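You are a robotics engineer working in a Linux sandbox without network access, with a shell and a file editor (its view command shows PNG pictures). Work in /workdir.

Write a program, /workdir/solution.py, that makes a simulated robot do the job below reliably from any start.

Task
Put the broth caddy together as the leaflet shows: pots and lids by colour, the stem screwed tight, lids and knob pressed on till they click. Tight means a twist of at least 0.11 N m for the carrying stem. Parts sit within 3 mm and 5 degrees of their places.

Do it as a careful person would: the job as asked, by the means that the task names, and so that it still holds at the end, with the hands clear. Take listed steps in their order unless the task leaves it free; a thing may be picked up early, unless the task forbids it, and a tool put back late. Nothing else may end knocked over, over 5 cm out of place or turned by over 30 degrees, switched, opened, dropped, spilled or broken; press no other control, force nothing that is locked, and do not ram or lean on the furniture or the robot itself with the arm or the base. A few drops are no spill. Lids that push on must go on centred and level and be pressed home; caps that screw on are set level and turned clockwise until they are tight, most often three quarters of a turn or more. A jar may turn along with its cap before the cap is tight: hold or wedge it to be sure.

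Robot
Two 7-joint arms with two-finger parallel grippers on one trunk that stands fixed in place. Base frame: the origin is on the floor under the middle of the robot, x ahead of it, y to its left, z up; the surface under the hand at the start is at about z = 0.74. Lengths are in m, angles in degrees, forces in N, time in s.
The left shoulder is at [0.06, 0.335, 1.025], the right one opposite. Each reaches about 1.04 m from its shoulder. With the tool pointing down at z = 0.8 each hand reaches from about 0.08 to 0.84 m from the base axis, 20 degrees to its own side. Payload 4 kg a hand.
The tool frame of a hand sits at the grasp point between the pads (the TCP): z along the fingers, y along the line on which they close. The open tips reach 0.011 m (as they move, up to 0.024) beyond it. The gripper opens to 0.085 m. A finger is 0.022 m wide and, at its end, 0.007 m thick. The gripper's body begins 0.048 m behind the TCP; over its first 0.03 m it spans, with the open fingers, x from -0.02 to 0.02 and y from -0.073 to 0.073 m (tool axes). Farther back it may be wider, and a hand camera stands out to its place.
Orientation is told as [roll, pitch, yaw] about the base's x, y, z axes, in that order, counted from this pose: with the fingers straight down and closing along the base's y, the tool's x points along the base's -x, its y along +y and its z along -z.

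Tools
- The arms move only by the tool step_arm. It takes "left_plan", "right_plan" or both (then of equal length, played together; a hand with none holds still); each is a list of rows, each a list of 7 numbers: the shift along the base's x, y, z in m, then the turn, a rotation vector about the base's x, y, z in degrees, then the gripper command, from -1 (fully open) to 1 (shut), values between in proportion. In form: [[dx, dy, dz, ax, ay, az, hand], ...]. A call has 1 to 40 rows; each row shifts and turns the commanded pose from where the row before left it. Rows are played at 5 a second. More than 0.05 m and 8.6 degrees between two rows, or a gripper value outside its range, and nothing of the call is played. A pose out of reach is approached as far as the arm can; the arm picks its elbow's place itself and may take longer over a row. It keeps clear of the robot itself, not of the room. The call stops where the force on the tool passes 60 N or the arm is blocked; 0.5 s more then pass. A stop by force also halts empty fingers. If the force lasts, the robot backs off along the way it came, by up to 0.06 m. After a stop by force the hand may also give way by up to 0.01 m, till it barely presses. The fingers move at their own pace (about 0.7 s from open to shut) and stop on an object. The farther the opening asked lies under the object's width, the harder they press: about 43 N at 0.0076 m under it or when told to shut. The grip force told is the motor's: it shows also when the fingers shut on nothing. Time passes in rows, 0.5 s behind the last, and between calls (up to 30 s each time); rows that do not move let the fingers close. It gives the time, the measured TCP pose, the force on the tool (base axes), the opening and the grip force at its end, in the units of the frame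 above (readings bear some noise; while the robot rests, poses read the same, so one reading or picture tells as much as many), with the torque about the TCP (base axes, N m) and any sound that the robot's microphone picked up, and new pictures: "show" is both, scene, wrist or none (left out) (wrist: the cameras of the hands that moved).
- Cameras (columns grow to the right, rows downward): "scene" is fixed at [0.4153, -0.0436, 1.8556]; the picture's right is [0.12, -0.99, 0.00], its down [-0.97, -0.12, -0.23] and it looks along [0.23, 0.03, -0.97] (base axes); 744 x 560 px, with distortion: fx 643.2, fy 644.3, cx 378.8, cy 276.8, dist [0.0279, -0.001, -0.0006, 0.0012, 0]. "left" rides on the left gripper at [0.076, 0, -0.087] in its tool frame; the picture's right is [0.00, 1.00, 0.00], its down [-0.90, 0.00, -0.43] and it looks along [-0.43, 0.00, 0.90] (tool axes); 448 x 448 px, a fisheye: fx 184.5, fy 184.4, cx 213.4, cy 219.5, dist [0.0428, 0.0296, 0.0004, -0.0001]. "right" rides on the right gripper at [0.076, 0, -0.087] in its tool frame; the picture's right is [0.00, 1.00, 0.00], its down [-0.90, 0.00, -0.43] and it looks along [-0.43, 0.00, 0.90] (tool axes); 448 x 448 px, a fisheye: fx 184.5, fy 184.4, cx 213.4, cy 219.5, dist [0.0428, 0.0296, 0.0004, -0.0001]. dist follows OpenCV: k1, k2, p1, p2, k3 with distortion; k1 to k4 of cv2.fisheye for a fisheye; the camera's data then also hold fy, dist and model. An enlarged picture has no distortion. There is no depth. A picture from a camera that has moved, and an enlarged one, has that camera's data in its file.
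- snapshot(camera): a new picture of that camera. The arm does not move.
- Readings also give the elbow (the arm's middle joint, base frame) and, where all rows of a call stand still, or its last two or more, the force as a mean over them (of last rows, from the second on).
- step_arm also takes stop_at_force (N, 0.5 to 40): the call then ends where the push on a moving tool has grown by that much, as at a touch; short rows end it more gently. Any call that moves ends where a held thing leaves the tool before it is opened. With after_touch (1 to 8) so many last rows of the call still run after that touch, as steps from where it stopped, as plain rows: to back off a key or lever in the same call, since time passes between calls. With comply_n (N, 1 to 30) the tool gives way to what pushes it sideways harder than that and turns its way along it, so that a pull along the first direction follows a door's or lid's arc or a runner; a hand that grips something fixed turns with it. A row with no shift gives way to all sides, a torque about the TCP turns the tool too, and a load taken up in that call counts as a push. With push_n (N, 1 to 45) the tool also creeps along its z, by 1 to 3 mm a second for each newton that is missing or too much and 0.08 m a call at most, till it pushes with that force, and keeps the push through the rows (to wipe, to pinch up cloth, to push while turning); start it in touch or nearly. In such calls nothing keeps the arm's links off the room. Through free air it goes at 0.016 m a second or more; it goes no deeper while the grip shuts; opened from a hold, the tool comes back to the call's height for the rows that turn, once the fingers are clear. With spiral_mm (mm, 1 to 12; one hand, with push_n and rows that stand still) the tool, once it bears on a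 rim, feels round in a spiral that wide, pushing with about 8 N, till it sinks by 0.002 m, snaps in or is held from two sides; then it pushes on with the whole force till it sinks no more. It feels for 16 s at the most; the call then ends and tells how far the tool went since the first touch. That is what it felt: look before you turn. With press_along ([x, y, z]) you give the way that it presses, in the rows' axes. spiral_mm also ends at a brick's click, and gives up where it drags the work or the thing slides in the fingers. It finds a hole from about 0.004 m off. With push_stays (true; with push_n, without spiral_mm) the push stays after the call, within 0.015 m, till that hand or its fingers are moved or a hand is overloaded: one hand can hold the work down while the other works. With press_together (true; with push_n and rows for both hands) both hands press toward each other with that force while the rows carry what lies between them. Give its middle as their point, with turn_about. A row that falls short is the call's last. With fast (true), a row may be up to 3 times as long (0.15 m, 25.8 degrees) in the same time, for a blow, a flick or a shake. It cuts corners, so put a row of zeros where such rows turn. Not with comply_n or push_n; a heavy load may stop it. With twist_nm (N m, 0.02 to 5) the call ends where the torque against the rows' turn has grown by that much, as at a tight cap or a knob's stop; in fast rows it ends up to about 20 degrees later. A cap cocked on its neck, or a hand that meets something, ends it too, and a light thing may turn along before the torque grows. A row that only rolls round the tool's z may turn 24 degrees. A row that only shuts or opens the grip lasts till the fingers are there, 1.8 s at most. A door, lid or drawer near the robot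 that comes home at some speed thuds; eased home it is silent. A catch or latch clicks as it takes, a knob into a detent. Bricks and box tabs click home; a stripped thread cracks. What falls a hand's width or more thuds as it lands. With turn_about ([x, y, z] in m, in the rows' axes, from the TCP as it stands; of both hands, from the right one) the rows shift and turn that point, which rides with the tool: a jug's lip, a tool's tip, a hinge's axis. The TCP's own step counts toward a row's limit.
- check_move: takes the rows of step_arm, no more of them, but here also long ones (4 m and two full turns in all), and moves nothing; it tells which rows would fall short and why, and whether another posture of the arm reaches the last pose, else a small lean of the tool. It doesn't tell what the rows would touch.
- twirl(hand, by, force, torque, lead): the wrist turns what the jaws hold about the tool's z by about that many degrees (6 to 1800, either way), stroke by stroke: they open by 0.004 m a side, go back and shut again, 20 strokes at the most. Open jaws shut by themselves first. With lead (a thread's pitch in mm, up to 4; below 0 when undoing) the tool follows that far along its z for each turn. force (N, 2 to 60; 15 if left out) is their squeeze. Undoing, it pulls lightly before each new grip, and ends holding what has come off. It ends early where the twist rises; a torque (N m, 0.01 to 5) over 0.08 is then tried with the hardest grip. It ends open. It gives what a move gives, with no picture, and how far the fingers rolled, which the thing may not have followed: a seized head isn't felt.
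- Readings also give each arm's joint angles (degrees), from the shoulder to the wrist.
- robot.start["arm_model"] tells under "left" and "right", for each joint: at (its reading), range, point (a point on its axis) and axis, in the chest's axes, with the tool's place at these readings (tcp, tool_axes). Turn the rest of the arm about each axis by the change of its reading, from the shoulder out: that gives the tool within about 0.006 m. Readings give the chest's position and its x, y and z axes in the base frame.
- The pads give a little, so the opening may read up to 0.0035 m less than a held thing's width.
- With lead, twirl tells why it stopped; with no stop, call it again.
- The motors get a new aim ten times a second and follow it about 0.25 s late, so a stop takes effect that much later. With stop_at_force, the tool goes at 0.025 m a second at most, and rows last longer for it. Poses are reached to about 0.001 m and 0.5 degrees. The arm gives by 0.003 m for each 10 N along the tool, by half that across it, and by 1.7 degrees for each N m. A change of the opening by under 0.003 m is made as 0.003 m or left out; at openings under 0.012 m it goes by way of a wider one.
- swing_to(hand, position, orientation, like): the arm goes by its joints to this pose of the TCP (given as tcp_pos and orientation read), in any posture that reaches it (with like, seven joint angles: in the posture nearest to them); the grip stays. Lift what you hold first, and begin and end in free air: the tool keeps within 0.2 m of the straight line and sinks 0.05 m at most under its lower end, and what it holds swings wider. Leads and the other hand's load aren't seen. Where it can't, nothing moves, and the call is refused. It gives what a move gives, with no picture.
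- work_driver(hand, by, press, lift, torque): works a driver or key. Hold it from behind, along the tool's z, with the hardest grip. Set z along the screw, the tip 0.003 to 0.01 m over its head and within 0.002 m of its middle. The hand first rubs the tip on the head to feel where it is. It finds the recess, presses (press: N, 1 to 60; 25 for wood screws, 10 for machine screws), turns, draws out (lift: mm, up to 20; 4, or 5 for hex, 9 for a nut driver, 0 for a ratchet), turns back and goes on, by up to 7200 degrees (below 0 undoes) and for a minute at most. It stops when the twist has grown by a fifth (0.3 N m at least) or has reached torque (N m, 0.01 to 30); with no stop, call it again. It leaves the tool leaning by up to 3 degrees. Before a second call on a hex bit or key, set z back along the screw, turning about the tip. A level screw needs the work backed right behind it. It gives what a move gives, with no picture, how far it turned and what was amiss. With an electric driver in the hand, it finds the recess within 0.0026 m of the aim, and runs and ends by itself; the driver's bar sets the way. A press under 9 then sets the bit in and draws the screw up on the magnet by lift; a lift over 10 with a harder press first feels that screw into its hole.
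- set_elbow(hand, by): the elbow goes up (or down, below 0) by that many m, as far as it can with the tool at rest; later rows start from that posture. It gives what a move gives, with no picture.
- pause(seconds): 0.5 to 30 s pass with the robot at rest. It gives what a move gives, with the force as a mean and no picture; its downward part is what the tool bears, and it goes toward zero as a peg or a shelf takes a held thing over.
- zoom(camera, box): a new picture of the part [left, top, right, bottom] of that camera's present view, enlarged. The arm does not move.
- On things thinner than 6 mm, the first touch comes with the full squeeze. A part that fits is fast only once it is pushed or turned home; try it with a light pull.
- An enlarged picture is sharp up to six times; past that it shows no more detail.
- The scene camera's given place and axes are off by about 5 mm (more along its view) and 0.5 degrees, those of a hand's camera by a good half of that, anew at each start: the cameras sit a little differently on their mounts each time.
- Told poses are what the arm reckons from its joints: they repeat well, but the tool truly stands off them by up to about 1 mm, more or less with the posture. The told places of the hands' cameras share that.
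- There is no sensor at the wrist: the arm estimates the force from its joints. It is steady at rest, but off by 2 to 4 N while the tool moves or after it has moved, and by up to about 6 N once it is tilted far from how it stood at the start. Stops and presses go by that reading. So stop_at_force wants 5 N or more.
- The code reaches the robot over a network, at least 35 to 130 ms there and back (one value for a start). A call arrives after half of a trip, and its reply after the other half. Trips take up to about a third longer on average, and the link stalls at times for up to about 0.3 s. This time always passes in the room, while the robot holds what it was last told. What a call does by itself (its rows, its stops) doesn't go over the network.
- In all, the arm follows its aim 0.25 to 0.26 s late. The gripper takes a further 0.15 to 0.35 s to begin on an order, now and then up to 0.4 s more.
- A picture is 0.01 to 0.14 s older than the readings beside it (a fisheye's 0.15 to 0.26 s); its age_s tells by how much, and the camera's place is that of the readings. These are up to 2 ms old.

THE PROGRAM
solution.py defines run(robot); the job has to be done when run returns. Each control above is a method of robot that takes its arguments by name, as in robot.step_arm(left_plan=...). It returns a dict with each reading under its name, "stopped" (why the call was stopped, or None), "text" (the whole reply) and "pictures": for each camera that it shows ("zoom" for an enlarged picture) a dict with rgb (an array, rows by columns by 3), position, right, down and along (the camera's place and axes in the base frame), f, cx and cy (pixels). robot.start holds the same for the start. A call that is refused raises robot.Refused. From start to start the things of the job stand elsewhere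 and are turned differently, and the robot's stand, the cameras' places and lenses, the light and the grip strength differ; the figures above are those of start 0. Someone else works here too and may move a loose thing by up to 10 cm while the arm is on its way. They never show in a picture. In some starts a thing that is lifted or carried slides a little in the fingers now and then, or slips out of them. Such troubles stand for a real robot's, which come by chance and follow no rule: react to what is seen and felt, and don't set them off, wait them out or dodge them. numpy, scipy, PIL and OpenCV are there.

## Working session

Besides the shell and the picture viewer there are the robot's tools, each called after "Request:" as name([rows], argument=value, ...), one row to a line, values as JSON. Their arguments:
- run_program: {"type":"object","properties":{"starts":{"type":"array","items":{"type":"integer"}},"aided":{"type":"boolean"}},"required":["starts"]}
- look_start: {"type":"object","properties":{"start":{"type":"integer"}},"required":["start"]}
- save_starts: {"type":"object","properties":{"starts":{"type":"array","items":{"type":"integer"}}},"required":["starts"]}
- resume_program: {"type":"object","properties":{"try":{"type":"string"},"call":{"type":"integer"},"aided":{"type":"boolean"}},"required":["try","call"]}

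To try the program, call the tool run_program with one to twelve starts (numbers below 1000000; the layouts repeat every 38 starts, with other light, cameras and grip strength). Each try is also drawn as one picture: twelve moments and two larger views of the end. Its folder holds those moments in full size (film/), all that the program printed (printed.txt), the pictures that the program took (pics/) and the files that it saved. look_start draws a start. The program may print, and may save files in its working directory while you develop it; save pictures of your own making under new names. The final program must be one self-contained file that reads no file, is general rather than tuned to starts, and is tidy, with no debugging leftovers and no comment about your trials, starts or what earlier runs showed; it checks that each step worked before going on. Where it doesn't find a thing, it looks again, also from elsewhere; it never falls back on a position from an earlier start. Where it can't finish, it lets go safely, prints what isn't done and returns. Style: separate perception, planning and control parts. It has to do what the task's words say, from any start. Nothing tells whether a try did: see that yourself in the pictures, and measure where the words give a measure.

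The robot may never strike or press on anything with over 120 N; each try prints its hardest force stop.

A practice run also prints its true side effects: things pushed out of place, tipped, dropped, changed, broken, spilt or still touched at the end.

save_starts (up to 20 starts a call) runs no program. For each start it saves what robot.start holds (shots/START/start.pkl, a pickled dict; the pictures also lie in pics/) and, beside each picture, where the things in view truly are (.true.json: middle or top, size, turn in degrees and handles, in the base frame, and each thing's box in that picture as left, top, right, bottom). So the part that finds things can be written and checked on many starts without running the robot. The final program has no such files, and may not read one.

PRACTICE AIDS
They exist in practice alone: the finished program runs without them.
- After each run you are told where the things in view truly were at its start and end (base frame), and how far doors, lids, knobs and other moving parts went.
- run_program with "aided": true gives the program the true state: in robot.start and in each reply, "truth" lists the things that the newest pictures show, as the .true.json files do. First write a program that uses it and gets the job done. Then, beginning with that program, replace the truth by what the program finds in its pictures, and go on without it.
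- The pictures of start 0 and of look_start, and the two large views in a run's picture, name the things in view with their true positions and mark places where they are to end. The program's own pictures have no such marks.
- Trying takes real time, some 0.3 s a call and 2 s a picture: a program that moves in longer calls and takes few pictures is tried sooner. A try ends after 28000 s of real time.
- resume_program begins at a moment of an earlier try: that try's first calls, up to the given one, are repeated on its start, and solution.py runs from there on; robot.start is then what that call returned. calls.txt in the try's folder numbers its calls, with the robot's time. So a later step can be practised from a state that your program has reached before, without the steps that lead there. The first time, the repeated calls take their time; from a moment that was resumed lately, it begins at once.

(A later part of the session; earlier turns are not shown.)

```bash
cd /workdir && cat src/70_job.py; cat dev/tail.py; cat build.py lg.py show.py lib.py drops.py summ.py
```

```text
# ======================================================================================
# The job
# ======================================================================================

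GOES_PER_PART = 14
CLICK_FORCES = (14, 24, 32, 40)
THREAD_PITCH_MM = 1.25
TIGHT_NM = 0.2
LOOKOUTS = ((0.62, 0.30), (0.64, 0.48), (0.62, 0.10), (0.44, 0.12), (0.44, 0.38))


def other(hand):
    return "left" if hand == "right" else "right"


def nearer_hand(spot):
    return "left" if spot[1] > -0.03 else "right"


class Job:
    def __init__(self, robot):
        self.scene = Scene()
        self.arms = Arms(robot)
        self.eyes = Eyes(robot, self.arms, self.scene)
        self.planner = Planner(self.scene)

    # ---- getting about

    def travel(self, hand, goal):
        arms = self.arms
        goal = within_reach(hand, goal)
        distance, turning = arms.tool(hand).apart(goal)
        if distance > 0.003 or turning > 1.5:
            arms.follow(hand, self.planner.route(hand, arms.tool(hand), goal, arms.loads[hand]))
        arms.move(hand, goal)

    def park(self, hand):
        if norm(self.arms.tool(hand).p - parking(hand).p) > 0.02:
            self.travel(hand, parking(hand))

    def look_from(self, hand, spot, height=0.96, yaw=90):
        self.park(other(hand))
        self.travel(hand, looking_at(hand, spot, height, yaw * SIDES[hand]))

    # ---- finding things

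    def find_caddy(self, hand):
        side = SIDES[hand]
        for x, y in ((0.60, 0.0), (0.68, 0.04), (0.52, 0.04), (0.60, 0.14), (0.60, -0.10)):
            self.look_from(hand, (x, y * side))
            if self.eyes.find_caddy(hand):
                return
        raise Setback("the caddy is not to be seen")

    def calibrate(self, hand):
        """Finds how the hand's camera sits on its mount, from three sides of the caddy."""
        for _ in range(3):
            self.find_caddy(hand)
            sightings = []
            for yaw in (30, 120, 210):
                self.look_from(hand, self.scene.caddy.p, 0.90, yaw)
                sightings.append(self.eyes.sight_caddy(hand))
            if all(sightings):
                mount, caddy, misfit = solve_mount(sightings)
                if misfit < 6:
                    self.eyes.mounts[hand], self.scene.caddy = mount, caddy
                    return
        raise Setback("the caddy doesn't look the same from all sides")

    def find_parts(self, hand, parts, spots):
        for spot in spots:
            missing = [part for part in parts if part.pose is None]
            if missing:
                self.look_from(hand, spot)
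                self.eyes.find_parts(hand, missing)

    def survey(self):
        scene = self.scene
        for hand, parts in (("left", scene.steps[0] + scene.steps[1]), ("right", scene.steps[2] + scene.steps[3])):
            self.calibrate(hand)
            self.find_parts(hand, parts, [(x, y * SIDES[hand]) for x, y in LOOKOUTS[:3]])
        scene.back_wall = scene.cloud()[:, 0].max()

    def find_again(self, part):
        """Looks for a part where it was last, then all over the table."""
        part.astray = True
        last = part.last_place if part.last_place is not None else self.scene.caddy.p
        lookouts = [(x, y * side) for x, y in LOOKOUTS for side in SIDES.values()]
        for spot in [last[:2]] + sorted(lookouts, key=lambda spot: norm(spot - last[:2])):
            hand = nearer_hand(spot)
            self.find_parts(hand, [part], [spot])
            if part.pose is not None:
                knocked = self.eyes.recheck_near(hand, last)
                for neighbour in knocked:
                    neighbour.astray = True
                self.find_parts(hand, knocked, [spot])
                return
        raise Setback("it is not to be seen")

    # ---- picking up and putting down

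    def approach(self, part):
        """Plans a transfer and brings the hand over the part, until plan and last look agree."""
        arms = self.arms
        looked = None
        for _ in range(5):
            transfer = self.planner.transfer(part, {hand: arms.tool(hand) for hand in SIDES})
            hand, hover = transfer.hand, transfer.pick.backed(STANDOFF)
            distance, turning = arms.tool(hand).apart(hover)
            self.park(other(hand))
            arms.openings[hand] = transfer.grasp.opening
            if looked == hand and distance < 0.04 and turning < 35:
                return transfer
            self.travel(hand, hover)
            if not self.eyes.track_part(hand, part, part.pose.p):
                raise Setback("it is no longer where it was")
            looked = hand
        raise Setback("it doesn't keep its place")

    def pick_up(self, transfer):
        arms, hand, grasp, pick = self.arms, transfer.hand, transfer.grasp, transfer.pick
        self.travel(hand, pick.backed(STANDOFF - 0.015))
        touched = arms.feel(hand, pick, TOUCH + 2)
        short = pick.to_local(arms.tool(hand).p) @ -UP
        if short > 0.007:
            arms.move(hand, pick.backed(STANDOFF))
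            raise Setback("the fingers met something on their way down")
        arms.move(hand, pick.backed(short + 0.002) if touched or short > 0.002 else pick, 0.0015)
        arms.fingers(hand, SHUT)
        if abs(arms.width(hand) - grasp.width) > 0.003:
            self.let_go(hand, grasp)
            raise Setback("the fingers did not close on it as planned")
        arms.loads[hand], grasp.part.pose = grasp, None
        arms.move(hand, pick.raised(0.04), 0.01)

    def let_go(self, hand, grasp):
        """Opens the fingers in two stages, so that a part that rolls comes to rest between them."""
        arms = self.arms
        arms.loads[hand] = None
        width = max(grasp.width, arms.width(hand))
        for room in (0.004, 0.012):
            arms.fingers(hand, min(OPEN, width + room))
        arms.move(hand, arms.tool(hand).backed(STANDOFF), 0.01)

    def put_down(self, hand):
        """Sets what the hand holds on the free strip of the table."""
        arms, grasp = self.arms, self.arms.loads[hand]
        self.travel(hand, self.planner.putting_down(hand, grasp)[0].raised(0.06))
        self.eyes.measure_load(hand)
        tool, goal = self.planner.putting_down(hand, grasp)
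        self.travel(hand, tool.raised(0.06))
        arms.feel(hand, tool.raised(-0.01), TOUCH)
        grasp.part.pose, grasp.part.last_place, grasp.part.astray = goal, goal.p, False
        self.let_go(hand, grasp)
        self.eyes.track_part(hand, grasp.part, goal.p)

    # ---- putting in

    def carry_to_seat(self, transfer):
        """Brings the held part above its seat; gives the tool pose that has it home."""
        arms, eyes, scene = self.arms, self.eyes, self.scene
        hand, grasp, part = transfer.hand, transfer.grasp, transfer.grasp.part

        def placing(seat, now):
            return self.planner.placing(hand, grasp, seat, CADDY_TOP_Z, now)

        home = transfer.place
        for _ in range(3):
            before = scene.seat(part)
            self.travel(hand, home.raised(max(0.125 - part.kind.seat_height, 0.045)))
            if not eyes.track_caddy(hand):
                self.find_caddy(hand)
            home = placing(scene.seat(part), home)
            if norm(scene.seat(part).p - before.p) < 0.01:
                break
        for _ in range(3):
            self.travel(hand, home.raised(part.kind.way_in + 0.04))
            seat = eyes.measure_seat(hand, part)
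            if not eyes.measure_load(hand):
                raise Setback("it can't be made out between the fingers")
            home = placing(seat, arms.tool(hand))
            if arms.tool(hand).apart(home)[1] < 12:
                return home
        raise Setback("it keeps shifting in the fingers")

    def lower_in(self, hand, home, kind):
        """Lowers the part into its place by feel."""
        arms, way_in, enough = self.arms, kind.way_in, kind.play
        arms.move(hand, home.raised(way_in + 0.018))
        arms.move(hand, home.raised(way_in + 0.007))
        arms.line_up(hand, home)
        arms.feel(hand, arms.tool(hand).raised(home.p[2] - 0.004 - arms.tool(hand).p[2]), TOUCH)
        if arms.tool(hand).p[2] > home.p[2] + enough:
            arms.press(hand, 10, spiral_mm=3)
            arms.ease(hand)
        if arms.tool(hand).p[2] > home.p[2] + enough:
            arms.move(hand, home.raised(way_in + 0.02))
            raise Setback("it did not go in")

    def press_until_click(self, hand, heard):
        arms = self.arms
        for force in CLICK_FORCES:
            if arms.clicks == heard:
                arms.press(hand, force)
        arms.ease(hand)
        return arms.clicks > heard

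    def screw_tight(self, hand, home):
        """Turns the stem home while the other hand keeps the caddy from turning along."""
        arms, holder = self.arms, other(hand)
        brace = self.planner.brace(holder, home)
        arms.openings[holder] = SHUT
        self.travel(holder, brace.backed(0.2))
        try:
            arms.move(holder, brace.raised(0.015))
            if not arms.feel(holder, brace.raised(-0.02), TOUCH):
                raise Setback("the other hand did not meet the caddy")
            arms.press(holder, 20, push_stays=True)
            for _ in range(5):
                if "torque" in arms.twirl(hand, 720, force=20, torque=TIGHT_NM, lead=THREAD_PITCH_MM):
                    arms.loads[hand], self.scene.stem.on_caddy = None, True
                    return
                arms.move(hand, Pose.of_tool(home.p + 0.002 * UP, arms.tool(hand).lean_and_yaw()[1]), 0.001)
            arms.twirl(hand, -1800, force=20, lead=-THREAD_PITCH_MM)
            arms.fingers(hand, SHUT)
            raise Setback("it does not get tight")
        finally:
            arms.move(holder, brace.raised(0.02), 0.01)
            arms.move(holder, brace.backed(0.2), 0.01)
            self.park(holder)

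    def put_in(self, transfer):
        arms, hand, grasp = self.arms, transfer.hand, transfer.grasp
        part, heard = grasp.part, arms.clicks
        home = self.carry_to_seat(transfer)
        self.lower_in(hand, home, part.kind)
        if part.shape is STEM:
            self.screw_tight(hand, home)
        elif part.shape is not POT and not self.press_until_click(hand, heard):
            arms.move(hand, home.raised(part.kind.way_in + 0.02))
            raise Setback("it did not click")
        self.let_go(hand, grasp)
        part.on_caddy = True
        part.done = self.eyes.is_home(hand, part)

    def confirm(self, part):
        """Looks from three sides whether a part is home; if it isn't, it has to be found again."""
        hand = nearer_hand(self.scene.caddy.p)
        for yaw in (60, 150, 105):
            self.look_from(hand, self.scene.caddy.p, 0.95, yaw)
            if not self.eyes.track_caddy(hand):
                self.find_caddy(hand)
            if self.eyes.is_home(hand, part):
                part.done = True
                return
        part.on_caddy, part.last_place = False, self.scene.seat(part).p
        raise Setback("it does not show in its place")

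    def pull_caddy(self, distance):
        """Draws the caddy toward the robot with the finger tips in its nearest hole."""
        arms, hand, caddy = self.arms, self.planner.screwing_hand(), self.scene.caddy
        self.park(other(hand))
        hole = min(caddy.to_world(RINGS), key=lambda middle: middle[0])
        inside = self.planner.pushing(hand, hole - 0.012 * UP, TABLE_Z, arms.tool(hand))
        arms.openings[hand] = SHUT
        self.travel(hand, inside.raised(0.04))
        if not arms.feel(hand, inside, BUMP):
            arms.feel(hand, inside.shifted([-distance - 0.02, 0, 0]), BUMP)
        arms.move(hand, arms.tool(hand).shifted([0.004, 0, 0.05]), 0.01)
        self.find_caddy(hand)

    # ---- the whole

    def advance(self, part):
        """One go at a part: to its place, or to where it can be taken better."""
        if part.on_caddy:
            self.confirm(part)
            return
        if part.shape is STEM and self.planner.caddy_pull() > 0:
            self.pull_caddy(self.planner.caddy_pull())
            return
        if part.pose is None:
            self.find_again(part)
        transfer = self.approach(part)
        self.pick_up(transfer)
        if transfer.goal is None:
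            self.put_in(transfer)
        else:
            self.put_down(transfer.hand)

    def empty_hands(self):
        for hand in SIDES:
            if self.arms.loads[hand]:
                self.put_down(hand)

    def assemble(self):
        while (part := self.scene.next_part()) and part.goes < GOES_PER_PART:
            part.goes += 1
            try:
                self.empty_hands()
                self.advance(part)
            except Setback as setback:
                part.setbacks += 1
                print(f"{part.name}: {setback}")

    def run(self):
        try:
            self.survey()
            self.assemble()
        except Setback as setback:
            print(f"Cannot go on: {setback}")
        for clear_up in (self.empty_hands, lambda: self.park("left"), lambda: self.park("right")):
            try:
                clear_up()
            except Setback as setback:
                print(f"While clearing the hands: {setback}")
        left_over = [part.name for part in self.scene.parts if not part.done]
        print(f"Not done: {', '.join(left_over)}" if left_over else "The caddy is put together.")


def run(robot):
    Job(robot).run()


# ---------------------------------------------------------------- development wrapper
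import pickle as _pk, time as _time, traceback as _tb, builtins as _bi, base64 as _b64, zlib as _zl
np.set_printoptions(precision=4, suppress=True, linewidth=200)
_D = dict(n=0, t=0.0, truth={}, views=[], depth=0, label='', cpu=0.0)
_LOG = open('log.txt', 'w')
_KNOWN = ('time_s', 'left_', 'right_', 'chest', 'left joints', 'right joints', 'taken', 'truth')
def _log(*a):
    _LOG.write(f"{_D['n']:4d} {_D['t']:6.1f} " + ' ' * _D['depth'] + ' '.join(str(x) for x in a) + '\n'); _LOG.flush()
def print(*a):
    _log('PRINT', *a)
    if a[0].startswith(('Not done', 'The caddy')): _bi.print(*a)
def _tname(p):
    return {'pot': f'{p.colour} broth pot', 'lid': f'{p.colour} pot lid', 'stem': 'carrying stem', 'knob': 'carrying knob'}[p.kind.name]
def _err(name, pose, dz=0.0):
    if pose is None: return 'None' + (f" TRUE {_D['truth'][name]['centre']}" if name in _D['truth'] else '')
    s = f"{pose.p} tilt {pose.tilt:.1f}@{azimuth(pose.axis):.0f}"
    t = _D['truth'].get(name)
    if t: s += f" ERR {np.round((pose.p - t['centre'] - dz * UP) * 1000, 1)} truetilt {t['tilt']} yaw {t['yaw']}"
    return s
def _maybe_drop(k):
    """Test rig: opens the fingers once for each part somewhere on its way to the caddy."""
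    h = 'left' if 'left_plan' in k else 'right'; rows = k[h + '_plan']; job = _D['job']; load = job.arms.loads[h]
    if not load or _D['label'] != 'put_in' or len(k) > 1 or len(rows) < 9 or load.part.name in _D.setdefault('dropped', set()): return
    rng = _D.setdefault('rng', np.random.default_rng(int(job.scene.caddy.p[0] * 1e6)))
    _D['dropped'].add(load.part.name)
    if rng.random() > _DROP['share']: return
    cut = int(round(rng.uniform(*_DROP['span']) * len(rows)))
    head, tail = rows[:cut], [list(r) for r in (rows[cut:] + [[0.0] * 7] * 9)[:8]]
    if rng.random() < _DROP['tilt']:
        way = heading(rng.uniform(0, 360)) * 8.0; n = int(rng.integers(3, 7))
        head = head + [[0, 0, 0.005, *way, 1.0]] * n
    for i, r in enumerate(tail):
        r[6] = 1 - 2 * min(OPEN, load.width + 0.02) / OPEN if i < 3 else 1.0
        if i > 3 or r[2] < 0: r[:6] = [0.0] * 6
    k[h + '_plan'] = [[float(x) for x in r] for r in head + tail]
    _log('DROP', load.part.name, cut, 'of', len(rows), 'tilted' if len(head) > cut else '')
class _Spy:
    def __init__(self, robot):
        self._r = robot; self.Refused = robot.Refused; self.start = robot.start
    def __getattr__(self, name):
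        def f(**k):
            if _DROP and name == 'step_arm': _maybe_drop(k)
            try: r = getattr(self._r, name)(**k)
            except self._r.Refused as e:
                _log('REFUSED', name, e); raise
            _D['n'] += 1; _D['t'] = r.get('time_s', _D['t'])
            tr = r.get('truth')
            if tr:
                for t in (tr['things'] if isinstance(tr, dict) else tr): _D['truth'][t['name']] = t
            if name in ('snapshot', 'zoom'): return r
            h = k.get('hand') or ('left' if 'left_plan' in k else 'right')
            rows = k.get(h + '_plan', [])
            opts = {a: b for a, b in k.items() if not a.endswith('_plan') and a not in ('hand', 'press_along')}
            extra = [l for l in r['text'].splitlines() if l.strip() and not l.startswith(_KNOWN) and not l.startswith('stopped')]
            _log(f"  .{name[:5]} {h[0].upper()} {len(rows)}r {opts or ''} -> {np.array(r[h + '_tcp_pos'])} {r[h + '_orientation']} F{r[h + '_ft_force']} w{r[h + '_width']}",
                 f"STOP[{r['stopped']}]" if r['stopped'] else '', ' | '.join(extra)[:400])
            return r
        return f
def _trace(cls, name, before=None, after=None):
    old = getattr(cls, name)
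    def new(self, *a, **k):
        if before: _log('>', name, before(self, *a, **k))
        _D['depth'] += 1; label, _D['label'] = _D['label'], name; c = _time.process_time()
        try: r = old(self, *a, **k)
        except Setback as e:
            _D['depth'] -= 1; _log('! ', name, e); raise
        finally: _D['label'] = label
        _D['depth'] -= 1
        if after: _log('<', name, after(self, r, *a, **k), f'cpu {_time.process_time() - c:.1f}')
        return r
    setattr(cls, name, new)
_view = Eyes.view
def _view2(self, hand, picture):
    _D['views'].append(dict(n=_D['n'], hand=hand, label=_D['label'], png=cv2.imencode('.png', np.asarray(picture['rgb']))[1].tobytes(),
        pic={k: v for k, v in picture.items() if k != 'rgb'}, state={k: v for k, v in self.arms.readings.items() if k.startswith(('left_', 'right_'))},
        mount=(self.mounts[hand].p, self.mounts[hand].R), cast=self.casts[hand], truth=dict(_D['truth']), scene=_dump_scene(self.scene, self.arms)))
    return _view(self, hand, picture)
Eyes.view = _view2
def _pp(p): return None if p is None else (p.p, p.R)
def _dump_scene(sc, arms):
    return dict(caddy=_pp(sc.caddy), ring_of=dict(sc.ring_of), back_wall=sc.back_wall,
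        parts={p.name: {k: (_pp(v) if isinstance(v, Pose) else v) for k, v in vars(p).items() if k not in ('kind', 'shape')} for p in sc.parts},
        loads={h: l and (l.part.name, _pp(l.held), l.width) for h, l in arms.loads.items()})
_fit = fit_pose
def fit_pose(*a, **k):
    _D['fit'] = r = _fit(*a, **k); return r
def _keep(name):
    old = globals()[name]
    def new(*a, **k):
        r = old(*a, **k)
        if r is not None: _D['fit'] = r
        return r
    globals()[name] = new
_keep('search_part'); _keep('search_held')
def _fs(): f = _D.get('fit'); return f and f"sup {f.support:.2f} vis {f.visible:.2f}"
_trace(Eyes, 'find_caddy', None, lambda s, r, *a: f"{r} {_err('broth caddy', s.scene.caddy, .007)} {_fs()}")
_trace(Eyes, 'track_caddy', None, lambda s, r, *a: f"{r} {_err('broth caddy', s.scene.caddy, .007)} az {azimuth(s.scene.caddy.R[:, 0]):.1f} z {_D['fit'].pose.p[2]:.4f} {_fs()}")
_trace(Eyes, 'track_part', None, lambda s, r, h, p, spot, *a: f"{p.name} {_err(_tname(p), p.pose)} {_fs()}")
_trace(Eyes, 'find_parts', lambda s, h, ps: [p.name for p in ps], lambda s, r, h, ps: f"missing {[p.name for p in ps if p.pose is None]}")
_trace(Eyes, 'measure_load', None, lambda s, r, h: (lambda l: f"held {l.held.p} {l.held.axis} -> {_err(_tname(l.part), s.arms.tool(h) @ l.held)} {_fs()}")(s.arms.loads[h]))
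_trace(Eyes, 'measure_seat', None, lambda s, r, h, p: f"{r.p} (nominal {s.scene.seat(p).p}) {_fs()}")
_trace(Eyes, 'is_home', None, lambda s, r, h, p: f"{r} {p.name} {_err(_tname(p), _D['fit'].pose)} seat {s.scene.seat(p).p} {_fs()}")
_trace(Planner, 'transfer', None, lambda s, r, p, *a, **k: f"{p.name} {r.hand} held {r.grasp.held.p} slant {r.grasp.slant:.0f} pick {r.pick.p} lean {180 - r.pick.tilt:.0f} yaw {r.pick.lean_and_yaw()[1]:.0f} place {r.place.p} lean {180 - r.place.tilt:.0f} yaw {r.place.lean_and_yaw()[1]:.0f} goal {r.goal and round(r.goal.tilt)} cost {r.cost:.1f}")
_trace(Job, 'calibrate', lambda s, h: h, lambda s, r, h: f"{s.eyes.mounts[h].p} {np.degrees(turn_of(s.eyes.mounts[h].R))} caddy {_err('broth caddy', s.scene.caddy, .007)}")
for _n in ('pick_up', 'put_down', 'put_in', 'lower_in', 'press_until_click', 'screw_tight', 'pull_caddy', 'find_again', 'let_go', 'approach', 'make_room', 'confirm', 'nudge'):
    if hasattr(Job, _n): _trace(Job, _n, lambda s, *a, **k: [x.p if isinstance(x, Pose) else x.name if isinstance(x, Part) else x for x in a if not isinstance(x, (Transfer, Grasp))])
_advance = Job.advance
def _advance2(self, part):
    e = self.eyes
    _D.setdefault('ckpt', {})[_D['n']] = dict(scene=_dump_scene(self.scene, self.arms), mounts={h: _pp(m) for h, m in e.mounts.items()}, casts=dict(e.casts),
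        lenses={h: dict(vars(l)) for h, l in e.lenses.items()}, brackets={h: _pp(b) for h, b in e.brackets.items()}, openings=dict(self.arms.openings))
    _log('==== advance', part.name)
    if _DROP and part.goes >= _DROP['goes']:
        _log('PRINT GIVEN UP', part.name, _D['truth'].get(_tname(part))); _bi.print('given up', part.name); part.done = True; return
    _advance(self, part)
Job.advance = _advance2
def _restore(job, c):
    sc, e = job.scene, job.eyes
    sc.caddy, sc.ring_of, sc.back_wall = Pose(*c['scene']['caddy']), c['scene']['ring_of'], c['scene']['back_wall']
    for p in sc.parts:
        for k, v in c['scene']['parts'][p.name].items(): setattr(p, k, Pose(*v) if isinstance(v, tuple) else v)
    e.mounts = {h: Pose(*m) for h, m in c['mounts'].items()}; e.casts = c['casts']; e.brackets = {h: Pose(*m) for h, m in c['brackets'].items()}
    for h, l in c['lenses'].items():
        e.lenses[h] = Lens.__new__(Lens); vars(e.lenses[h]).update(l)
    job.arms.openings = c['openings']; job.survey = lambda: None
def run(robot):
    try:
        job = _D['job'] = Job(_Spy(robot))
        if _RESUME:
            _D['n'] = _RESUME[0]; _restore(job, _pk.loads(_zl.decompress(_b64.b64decode(_RESUME[1]))))
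        if _ONLY: job.scene.steps = job.scene.steps[:_ONLY] if not _RESUME else job.scene.steps[:_ONLY]
        job.run()
    except Exception:
        _log(_tb.format_exc()); _bi.print(_tb.format_exc()[-700:])
    finally:
        _log('END cpu', _time.process_time())
        _pk.dump(dict(views=_D['views'], ckpt=_D.get('ckpt', {})), open('log.pkl', 'wb'))
"""build.py [final | dev [RUNDIR CALL]]"""
import os,sys,glob,pickle,zlib,base64
src=''.join(open(f).read() for f in sorted(glob.glob('/workdir/src/*.py'))).rstrip('\n')+'\n'
if sys.argv[1]=='dev':
    res=None
    if len(sys.argv)>2:
        ck=pickle.load(open(f'/workdir/runs/{sys.argv[2]}/log.pkl','rb'))['ckpt']; n=int(sys.argv[3])
        res=(n,base64.b64encode(zlib.compress(pickle.dumps(ck[n]))).decode())
    src+=f"\n_RESUME={res!r}\n_ONLY=None\n_DROP={os.environ.get('DROP','None')}\n"+open('/workdir/dev/tail.py').read()
compile(src,'solution.py','exec')
open('/workdir/solution.py','w').write(src); print(len(src.splitlines()),'lines')
import sys,re
r,s,a,b=sys.argv[1:5]
for l in open(f'/workdir/runs/{int(r):03d}_start{s}/log.txt'):
    try: n=int(l.split()[0])
    except: print(l.rstrip()); continue
    if int(a)<=n<=int(b):
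        l=re.sub(r'STOP\[stopped in row (\d+) \(\w+ hand\): the force on the tool changed by as much as was asked[^\]]*\]',r'TOUCH@\1',l.rstrip())
        l=re.sub(r' cpu [\d.]+','',l); l=re.sub(r' +',' ',l)
        print(l[:int(sys.argv[5]) if len(sys.argv)>5 else 230])
"""show.py run:start:n,n,... ..."""
from lib import *
ims=[];lab=[]
for a in sys.argv[1:]:
    r,s,ns=a.split(':'); V=views(int(r),int(s))
    for n in ns.split(','):
        e=V[int(n)]; ims.append(draw(vw(e),[])); lab.append(f"{s}:{n} {e['label']}")
grid(ims,min(4,len(ims)),380 if len(ims)>3 else 448,lab)
import glob,pickle,time,sys
_src=''.join(open(f).read() for f in sorted(glob.glob('/workdir/src/*.py')))
open('/tmp/_lib.py','w').write(_src)
exec(compile(_src,'/tmp/_lib.py','exec'))
from data import *
from sheet import sheet
np.set_printoptions(precision=4,suppress=True,linewidth=170)
def tool_of(st,h): return Pose(st[h+'_tcp_pos'],Rotation.from_euler('xyz',st[h+'_orientation'],degrees=True).as_matrix()@TOOL_DOWN)
def mkview(e,mount=None,cast=None):
    st=e['state']
    return View(e['pic'],mount or Pose([0,0,0]),[(tool_of(st,h),hand_boxes(st[h+'_width'])) for h in('left','right')],np.ones(3) if cast is None else cast)
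def draw(v,items,scale=1,others=(),gamma=0.8):
    im=(255*(v.rgb[...,::-1]/255)**gamma).astype('u1').copy()
    im=cv2.resize(im,None,fx=scale,fy=scale,interpolation=cv2.INTER_CUBIC)
    for shape,pose in items:
        e,_=v.outline(shape,pose,others)
        if not len(e): continue
        for p,w in zip((v.project(e.points)+.5)*scale-.5,e.weights):
            x,y=np.round(p).astype(int); im[y:y+2,x:x+2]=(255,255,0) if w==1 else (255,0,255)
    return im

def views(run,s):
    V=pickle.load(open(f'/workdir/runs/{run:03d}_start{s}/log.pkl','rb'))['views']
    return {v['n']:v for v in V}
def vw(e):
    pic=dict(e['pic']); pic['rgb']=cv2.imdecode(np.frombuffer(e['png'],'u1'),1)
    return mkview(dict(pic=pic,state=e['state']),Pose(*e['mount']),e['cast'])
def scene_at(e):
    sc=Scene(); d=e['scene']
    if d['caddy']: sc.caddy=Pose(*d['caddy'])
    sc.ring_of=d['ring_of']; sc.back_wall=d['back_wall']
    for p in sc.parts:
        for k,v in d['parts'][p.name].items(): setattr(p,k,Pose(*v) if isinstance(v,tuple) and k=='pose' else v)
    return sc
def part_of(sc,name): return next(p for p in sc.parts if p.name==name)
def grid(ims,cols=4,size=380,labels=None,path='/tmp/a.png'):
    out=[]
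    for i,im in enumerate(ims):
        k=size/max(im.shape[:2]); im=cv2.resize(im,None,fx=k,fy=k,interpolation=cv2.INTER_AREA if k<1 else cv2.INTER_CUBIC)
        t=np.zeros((size,size,3),'u1'); t[:im.shape[0],:im.shape[1]]=im[:size,:size]
        if labels: cv2.putText(t,str(labels[i]),(4,16),0,.5,(0,0,0),3); cv2.putText(t,str(labels[i]),(4,16),0,.5,(0,255,255),1)
        out.append(t)
    while len(out)%cols: out.append(np.zeros_like(out[0]))
    cv2.imwrite(path,np.vstack([np.hstack(out[i:i+cols]) for i in range(0,len(out),cols)]))
from lib import *
from t_plan import tname
import re,collections
for d in sorted(glob.glob(f'/workdir/runs/{int(sys.argv[1]):03d}_start*')):
    r=int(d.split('/')[-1][:3]); s=int(d.split('start')[1]); V=views(r,s); L=open(d+'/log.txt').read().splitlines()
    print('==',s, L[-1])
    for l in L:
        if ' DROP ' not in l: continue
        n=int(l.split()[0]); name=re.search(r'DROP ([a-z ]+) \d',l)[1]
        e=next((V[k] for k in sorted(V) if k>n+1 and V[k]['label']!='track_caddy'),None); sc=scene_at(e); t=e['truth'][tname(part_of(sc,name))]
        ms=[(int(x.split()[0]),x.split(': ',1)[1]) for x in L if f'PRINT {name}: ' in x and int(x.split()[0])>n+1]
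        c=collections.OrderedDict()
        for k,m in ms: c.setdefault(m,[]).append(k)
        goes=sum(f'==== advance {name}' in x and int(x.split()[0])>n for x in L)
        ok=any(f'is_home True {name}' in x for x in L)
        if ok and not ms and len(sys.argv)>2: continue
        print(f"{'ok  ' if ok else 'FAIL'} {n} {name}{' T' if 'tilted' in l else ''}: {t['centre']} tilt {t['tilt']} r={norm((np.array(t['centre'])-sc.caddy.p)[:2]):.3f} goes {goes}",'; '.join(f'{m[:34]} {k[:2]}x{len(k)}' for m,k in c.items()))
import sys,glob,re,collections
for d in sorted(glob.glob(f'/workdir/runs/{int(sys.argv[1]):03d}_start*'),key=lambda d:int(d.split('start')[1])):
    try: L=open(d+'/log.txt').read().splitlines()
    except Exception: print(d,'no log'); continue
    print('==',d.split('/')[-1], 'spirals',sum('spiral_mm' in l for l in L), 'snaps',[ (re.search(r"push_n': (\d+)",l) or [0,'feel'])[1] for l in L if 'heard: snap' in l], 'other sounds',[(l.split()[0],l.split('heard:')[1][:20]) for l in L if 'heard' in l and 'heard: snap' not in l])
    prev=None;k=0
    for l in L:
        if ' PRINT ' in l or 'Traceback' in l or 'REFUSED' in l or 'Error' in l:
            m=l.split('PRINT')[-1][:110]
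            if m!=prev: print('   ',l.split()[0],m)
            prev=m
```

```bash
cd /workdir && python drops.py 13 x; python lg.py 13 24 440 600 200 | grep -v "\.step_" | head -90
```

```text
== 20  685 1838.0 END cpu 695.630210047
FAIL 411 blue lid: [0.661, -0.115, 0.792] tilt 74 r=0.093 goes 7 it is no longer where it was [422, 440]x5; the fingers did not close on it as [584]x1
FAIL 447 green lid T: [0.77, -0.129, 0.755] tilt 140 r=0.198 goes 7 it is no longer where it was [461, 472]x5
== 22  981 2697.2 END cpu 1188.507651459
ok   73 stem: [0.56, -0.042, 0.777] tilt 73 r=0.051 goes 4 it slipped out of the fingers [89]x1
ok   154 white pot: [0.664, 0.062, 0.768] tilt 97 r=0.129 goes 4 it is not to be seen [205]x1
FAIL 274 blue pot: [0.55, -0.224, 0.029] tilt 0 r=0.179 goes 13 it is not to be seen [309, 345]x5; it is no longer where it was [547]x1
ok   447 red pot: [0.829, 0.048, 0.768] tilt 82 r=0.243 goes 4 it doesn't keep its place [466]x1
FAIL 690 blue lid: [0.654, -0.324, 0.76] tilt 0 r=0.272 goes 7 its pot is not where it was [709, 727]x6
FAIL 914 knob T: [0.611, -0.083, 0.782] tilt 51 r=0.028 goes 7 it is no longer where it was [924, 960]x2; the fingers did not close on it as [943, 952]x4
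== 23 1052 2792.6 END cpu 1212.864277554
ok   71 stem: [0.568, -0.09, 0.779] tilt 90 r=0.057 goes 4 it slipped out of the fingers [92]x1
FAIL 186 white pot T: [0.18, 0.223, 0.755] tilt 90 r=0.500 goes 13 it is not to be seen [235]x1; it is no longer where it was [250, 476]x5
FAIL 256 blue pot: [0.974, 0.281, 0.765] tilt 90 r=0.495 goes 13 it is not to be seen [288, 320]x6
ok   406 red pot: [0.563, -0.008, 0.785] tilt 52 r=0.059 goes 3 it doesn't keep its place [427]x1
FAIL 637 white lid: [0.564, -0.202, 0.76] tilt 0 r=0.158 goes 7 its pot is not where it was [654, 673]x6
FAIL 688 blue lid T: [0.667, -0.068, 0.853] tilt 1 r=0.066 goes 6 its pot is not where it was [693, 711]x7
ok   743 green lid T: [0.541, -0.122, 0.781] tilt 140 r=0.097 goes 4 it is no longer where it was [752]x1
ok   816 yellow lid: [0.606, -0.221, 0.76] tilt 180 r=0.172 goes 3 it slipped out of the fingers [844]x1
== 24  613 1763.5 END cpu 777.326291168
ok   193 blue pot T: [0.448, 0.035, 0.765] tilt 90 r=0.241 goes 2 it slipped out of the fingers [195]x1
ok   359 white lid: [0.605, -0.334, 0.76] tilt 0 r=0.217 goes 3 it is no longer where it was [368, 376]x2
FAIL 419 green lid T: [0.647, -0.24, 0.758] tilt 20 r=0.121 goes 7 the fingers did not close on it as [437, 444]x2; it is no longer where it was [536, 543]x4
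FAIL 450 yellow lid T: [0.737, -0.392, 0.76] tilt 0 r=0.291 goes 7 it is no longer where it was [461, 469]x4; the fingers met something on their [591]x1
FAIL 607 knob: [0.835, -0.208, 0.752] tilt 180 r=0.218 goes 7 no hand can get at it [612, 612]x6
 441 1171.9 > let_go ['right']
 444 1175.6 ! pick_up the fingers did not close on it as planned
 444 1175.6 PRINT green lid: the fingers did not close on it as planned
 444 1175.6 ==== advance yellow lid
 444 1175.6 > approach ['yellow lid']
 444 1175.6 < transfer yellow lid right held [-0.0013 0. 0.029 ] slant 8 pick [ 0.7727 -0.3077 0.7886] lean 7 yaw -130 place [ 0.6527 -0.1847 0.8366] lean 8 yaw -151 goal None cost 1.8
 446 1178.5 < track_part yellow lid [ 0.7738 -0.3061 0.7595] tilt 0.3@56 ERR [ 0.8 -2.1 -0.5] truetilt 0 yaw -161.0 sup 0.98 vis 1.00
 446 1178.5 < transfer yellow lid right held [-0.0013 0. 0.029 ] slant 8 pick [ 0.7722 -0.3077 0.7884] lean 7 yaw -134 place [ 0.6527 -0.1847 0.8366] lean 8 yaw -151 goal None cost 1.6
 446 1178.5 > pick_up []
 450 1187.0 > put_in []
 450 1187.0 DROP yellow lid 9 of 12 tilted
 451 1193.8 ! put_in it slipped out of the fingers
 451 1193.8 PRINT yellow lid: it slipped out of the fingers
 451 1193.8 ==== advance yellow lid
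 451 1193.8 > find_again ['yellow lid']
 452 1197.0 > find_parts ['yellow lid']
 454 1197.0 < track_part yellow lid [ 0.6606 -0.1739 0.8253] tilt 3.5@117 ERR [-76.4 218.1 65.3] truetilt 0 yaw 167.0 sup 0.76 vis 1.00
 454 1197.0 < find_parts missing []
 456 1197.0 < track_part green lid [ 0.695 -0.1212 0.8172] tilt 23.0@162 ERR [ 48. 118.8 59.2] truetilt 20 yaw 19.0 sup 0.70 vis 1.00
 457 1197.0 < track_part yellow lid [ 0.6608 -0.1743 0.8254] tilt 1.1@-98 ERR [-76.2 217.7 65.4] truetilt 0 yaw 167.0 sup 0.75 vis 1.00
 457 1197.0 > approach ['yellow lid']
 457 1197.0 < transfer yellow lid right held [0. 0. 0.029] slant 0 pick [ 0.6607 -0.1748 0.8544] lean 1 yaw -90 place [ 0.6549 -0.1835 0.8368] lean 0 yaw -121 goal None cost 1.0
 459 1229.7 < track_part yellow lid [ 0.6612 -0.1683 0.8236] tilt 27.9@5 ERR [-75.8 223.7 63.6] truetilt 0 yaw 167.0 sup 0.68 vis 1.00
 459 1229.7 < transfer yellow lid right held [-0.0027 0. 0.0287] slant 15 pick [ 0.6705 -0.1688 0.8509] lean 14 yaw -161 place [ 0.6524 -0.1877 0.8362] lean 15 yaw -121 goal None cost 3.9
 461 1239.3 < track_part yellow lid None TRUE [0.737, -0.392, 0.76] sup 0.45 vis 0.68
 461 1239.3 ! approach it is no longer where it was
 461 1239.3 PRINT yellow lid: it is no longer where it was
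 461 1239.3 ==== advance yellow lid
 461 1239.3 > find_again ['yellow lid']
 462 1248.3 > find_parts ['yellow lid']
 464 1248.3 < track_part yellow lid [ 0.6614 -0.1668 0.8291] tilt 27.2@2 ERR [-75.6 225.2 69.1] truetilt 0 yaw 167.0 sup 0.67 vis 1.00
 464 1248.3 < find_parts missing []
 466 1248.3 < track_part green lid [ 0.6946 -0.1144 0.8253] tilt 1.4@-21 ERR [ 47.6 125.6 67.3] truetilt 20 yaw 19.0 sup 0.81 vis 1.00
 467 1248.3 < track_part yellow lid [ 0.6614 -0.1668 0.8293] tilt 27.3@3 ERR [-75.6 225.2 69.3] truetilt 0 yaw 167.0 sup 0.67 vis 1.00
 467 1248.3 > approach ['yellow lid']
 467 1248.3 < transfer yellow lid right held [-0.0027 0. 0.0287] slant 15 pick [ 0.6704 -0.1677 0.8567] lean 14 yaw -161 place [ 0.6524 -0.1877 0.8362] lean 15 yaw -121 goal None cost 3.7
 469 1280.8 < track_part yellow lid None TRUE [0.737, -0.392, 0.76] sup 0.42 vis 1.00
 469 1280.8 ! approach it is no longer where it was
 469 1280.8 PRINT yellow lid: it is no longer where it was
 469 1280.8 ==== advance red lid
 469 1280.8 > approach ['red lid']
 469 1280.8 < transfer red lid right held [0. 0. 0.029] slant 0 pick [ 0.5363 -0.3647 0.7884] lean 0 yaw -160 place [ 0.5803 -0.1581 0.8368] lean 0 yaw -151 goal None cost 1.5
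 471 1290.0 < track_part red lid [ 0.5355 -0.3642 0.7588] tilt 0.2@54 ERR [ 0.5 -2.2 -1.2] truetilt 0 yaw -117.0 sup 0.84 vis 1.00
 471 1290.0 < transfer red lid right held [0. 0. 0.029] slant 0 pick [ 0.5356 -0.3641 0.7879] lean 0 yaw -165 place [ 0.5803 -0.1581 0.8368] lean 0 yaw -151 goal None cost 1.5
 471 1290.0 > pick_up []
 475 1297.9 > put_in []
 475 1297.9 DROP red lid 4 of 12 tilted
 476 1303.0 ! put_in it slipped out of the fingers
 476 1303.0 PRINT red lid: it slipped out of the fingers
 476 1303.0 ==== advance red lid
 476 1303.0 > find_again ['red lid']
 477 1306.4 > find_parts ['red lid']
 479 1306.4 < track_part red lid [ 0.4914 -0.3497 0.7516] tilt 0.1@123 ERR [ 1.4 -2.7 -0.4] truetilt 0 yaw -109.0 sup 0.97 vis 1.00
 479 1306.4 < find_parts missing []
 481 1306.4 < track_part red lid [ 0.4913 -0.3497 0.7513] tilt 0.1@104 ERR [ 1.3 -2.7 -0.7] truetilt 0 yaw -109.0 sup 0.97 vis 1.00
 481 1306.4 > approach ['red lid']
 481 1306.4 < transfer red lid right held [0.0013 0. 0.029 ] slant 8 pick [ 0.4928 -0.3477 0.7802] lean 8 yaw -129 place [ 0.5812 -0.1558 0.8366] lean 8 yaw -111 goal None cost 2.2
 483 1325.2 < track_part red lid [ 0.4909 -0.3491 0.7516] tilt 0.1@-159 ERR [ 0.9 -2.1 -0.4] truetilt 0 yaw -109.0 sup 0.95 vis 1.00
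 483 1325.2 < transfer red lid right held [0.0013 0. 0.029 ] slant 8 pick [ 0.4924 -0.3472 0.7805] lean 7 yaw -129 place [ 0.5812 -0.1558 0.8366] lean 8 yaw -111 goal None cost 1.9
 483 1325.2 > pick_up []
 487 1334.8 > put_in []
 489 1337.8 < track_caddy True [ 0.6358 -0.119 0.766 ] tilt 0.0@0 ERR [ 0.8 -2. 0. ] truetilt 0 yaw -91.0 az -0.9 z 0.7661 sup 0.87 vis 0.62
 491 1339.2 < measure_seat [ 0.582 -0.1572 0.8077] (nominal [ 0.5811 -0.1576 0.8077]) sup 0.81 vis 0.63
 492 1339.2 < measure_load held [0.0009 0.001 0.0291] [-0.13 0.0018 -0.9915] -> [ 0.5814 -0.1589 0.8532] tilt 0.2@31 ERR [ 1.4 -2.9 0.2] truetilt 0 yaw -91.0 sup 0.95 vis 0.81
 492 1339.2 > lower_in ['right', array([ 0.5821, -0.154 , 0.8367]), Kind(name='lid', shape=<<run_path>.Solid object at 0x7f3d090e4f50>, attitudes=[(0, 1), (20, 8), (139, 12), (180, 1)], flat_tilts=(0,
 498 1346.1 > press_until_click ['right', 1]
 501 1350.3 > let_go ['right']
 505 1354.2 < is_home True red lid [ 0.5826 -0.1574 0.8076] tilt 0.2@80 ERR [ 1.6 -2.4 -0.4] truetilt 0 yaw -91.0 seat [ 0.5811 -0.1576 0.8077] sup 0.87 vis 1.00
 505 1354.2 ==== advance white lid
 505 1354.2 > find_again ['white lid']
 506 1356.1 > find_parts ['white lid']
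 508 1356.1 < track_part white lid [ 0.6069 -0.3377 0.7586] tilt 0.4@96 ERR [ 1.9 -3.7 -1.4] truetilt 0 yaw 85.0 sup 0.86 vis 1.00
 508 1356.1 < find_parts missing []
 510 1356.1 < track_part green lid [ 0.6776 -0.0916 0.8311] tilt 0.0@-176 ERR [ 30.6 148.4 73.1] truetilt 20 yaw 19.0 sup 0.67 vis 1.00
 510 1356.1 > approach ['white lid']
 510 1356.1 < transfer white lid right held [0. 0. 0.029] slant 0 pick [ 0.6069 -0.3375 0.7877] lean 0 yaw -95 place [ 0.5822 -0.0788 0.8368] lean 0 yaw -171 goal None cost 1.1
 512 1388.6 < track_part white lid [ 0.6061 -0.3366 0.7596] tilt 0.4@92 ERR [ 1.1 -2.6 -0.4] truetilt 0 yaw 85.0 sup 0.88 vis 1.00
 512 1388.6 < transfer white lid right held [0. 0. 0.029] slant 0 pick [ 0.6061 -0.3364 0.7886] lean 0 yaw -100 place [ 0.5822 -0.0788 0.8368] lean 0 yaw -171 goal None cost 1.1
 512 1388.6 > pick_up []
 516 1398.4 > put_in []
 518 1402.2 < track_caddy True [ 0.6364 -0.1185 0.766 ] tilt 0.0@0 ERR [ 0.4 -1.5 0. ] truetilt 0 yaw -91.0 az -0.8 z 0.7661 sup 0.85 vis 0.55
 520 1403.6 < measure_seat [ 0.5832 -0.078 0.8077] (nominal [ 0.5827 -0.0783 0.8077]) sup 0.84 vis 0.56
 521 1403.6 < measure_load held [0.0008 0.0017 0.0286] [-0.0052 -0.0025 -1. ] -> [ 0.5835 -0.0798 0.8547] tilt 0.2@-155 ERR [ 0.5 -1.8 -0.3] truetilt 0 yaw 13.0 sup 0.83 vis 0.78
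 521 1403.6 > lower_in ['right', array([ 0.5822, -0.0765, 0.8363]), Kind(name='lid', shape=<<run_path>.Solid object at 0x7f3d090e4f50>, attitudes=[(0, 1), (20, 8), (139, 12), (180, 1)], flat_tilts=(0,
 527 1410.3 > press_until_click ['right', 2]
 530 1414.5 > let_go ['right']
 534 1417.7 < is_home True white lid [ 0.5836 -0.0778 0.808 ] tilt 0.1@52 ERR [ 0.6 -1.8 -0. ] truetilt 0 yaw 14.0 seat [ 0.5827 -0.0783 0.8077] sup 0.76 vis 1.00
 534 1417.7 ==== advance green lid
 534 1417.7 > approach ['green lid']
 534 1417.7 < transfer green lid right held [0. 0. 0.029] slant 0 pick [ 0.6776 -0.0916 0.8602] lean 0 yaw -175 place [ 0.7034 -0.1194 0.8368] lean 0 yaw -151 goal None cost 1.0
```

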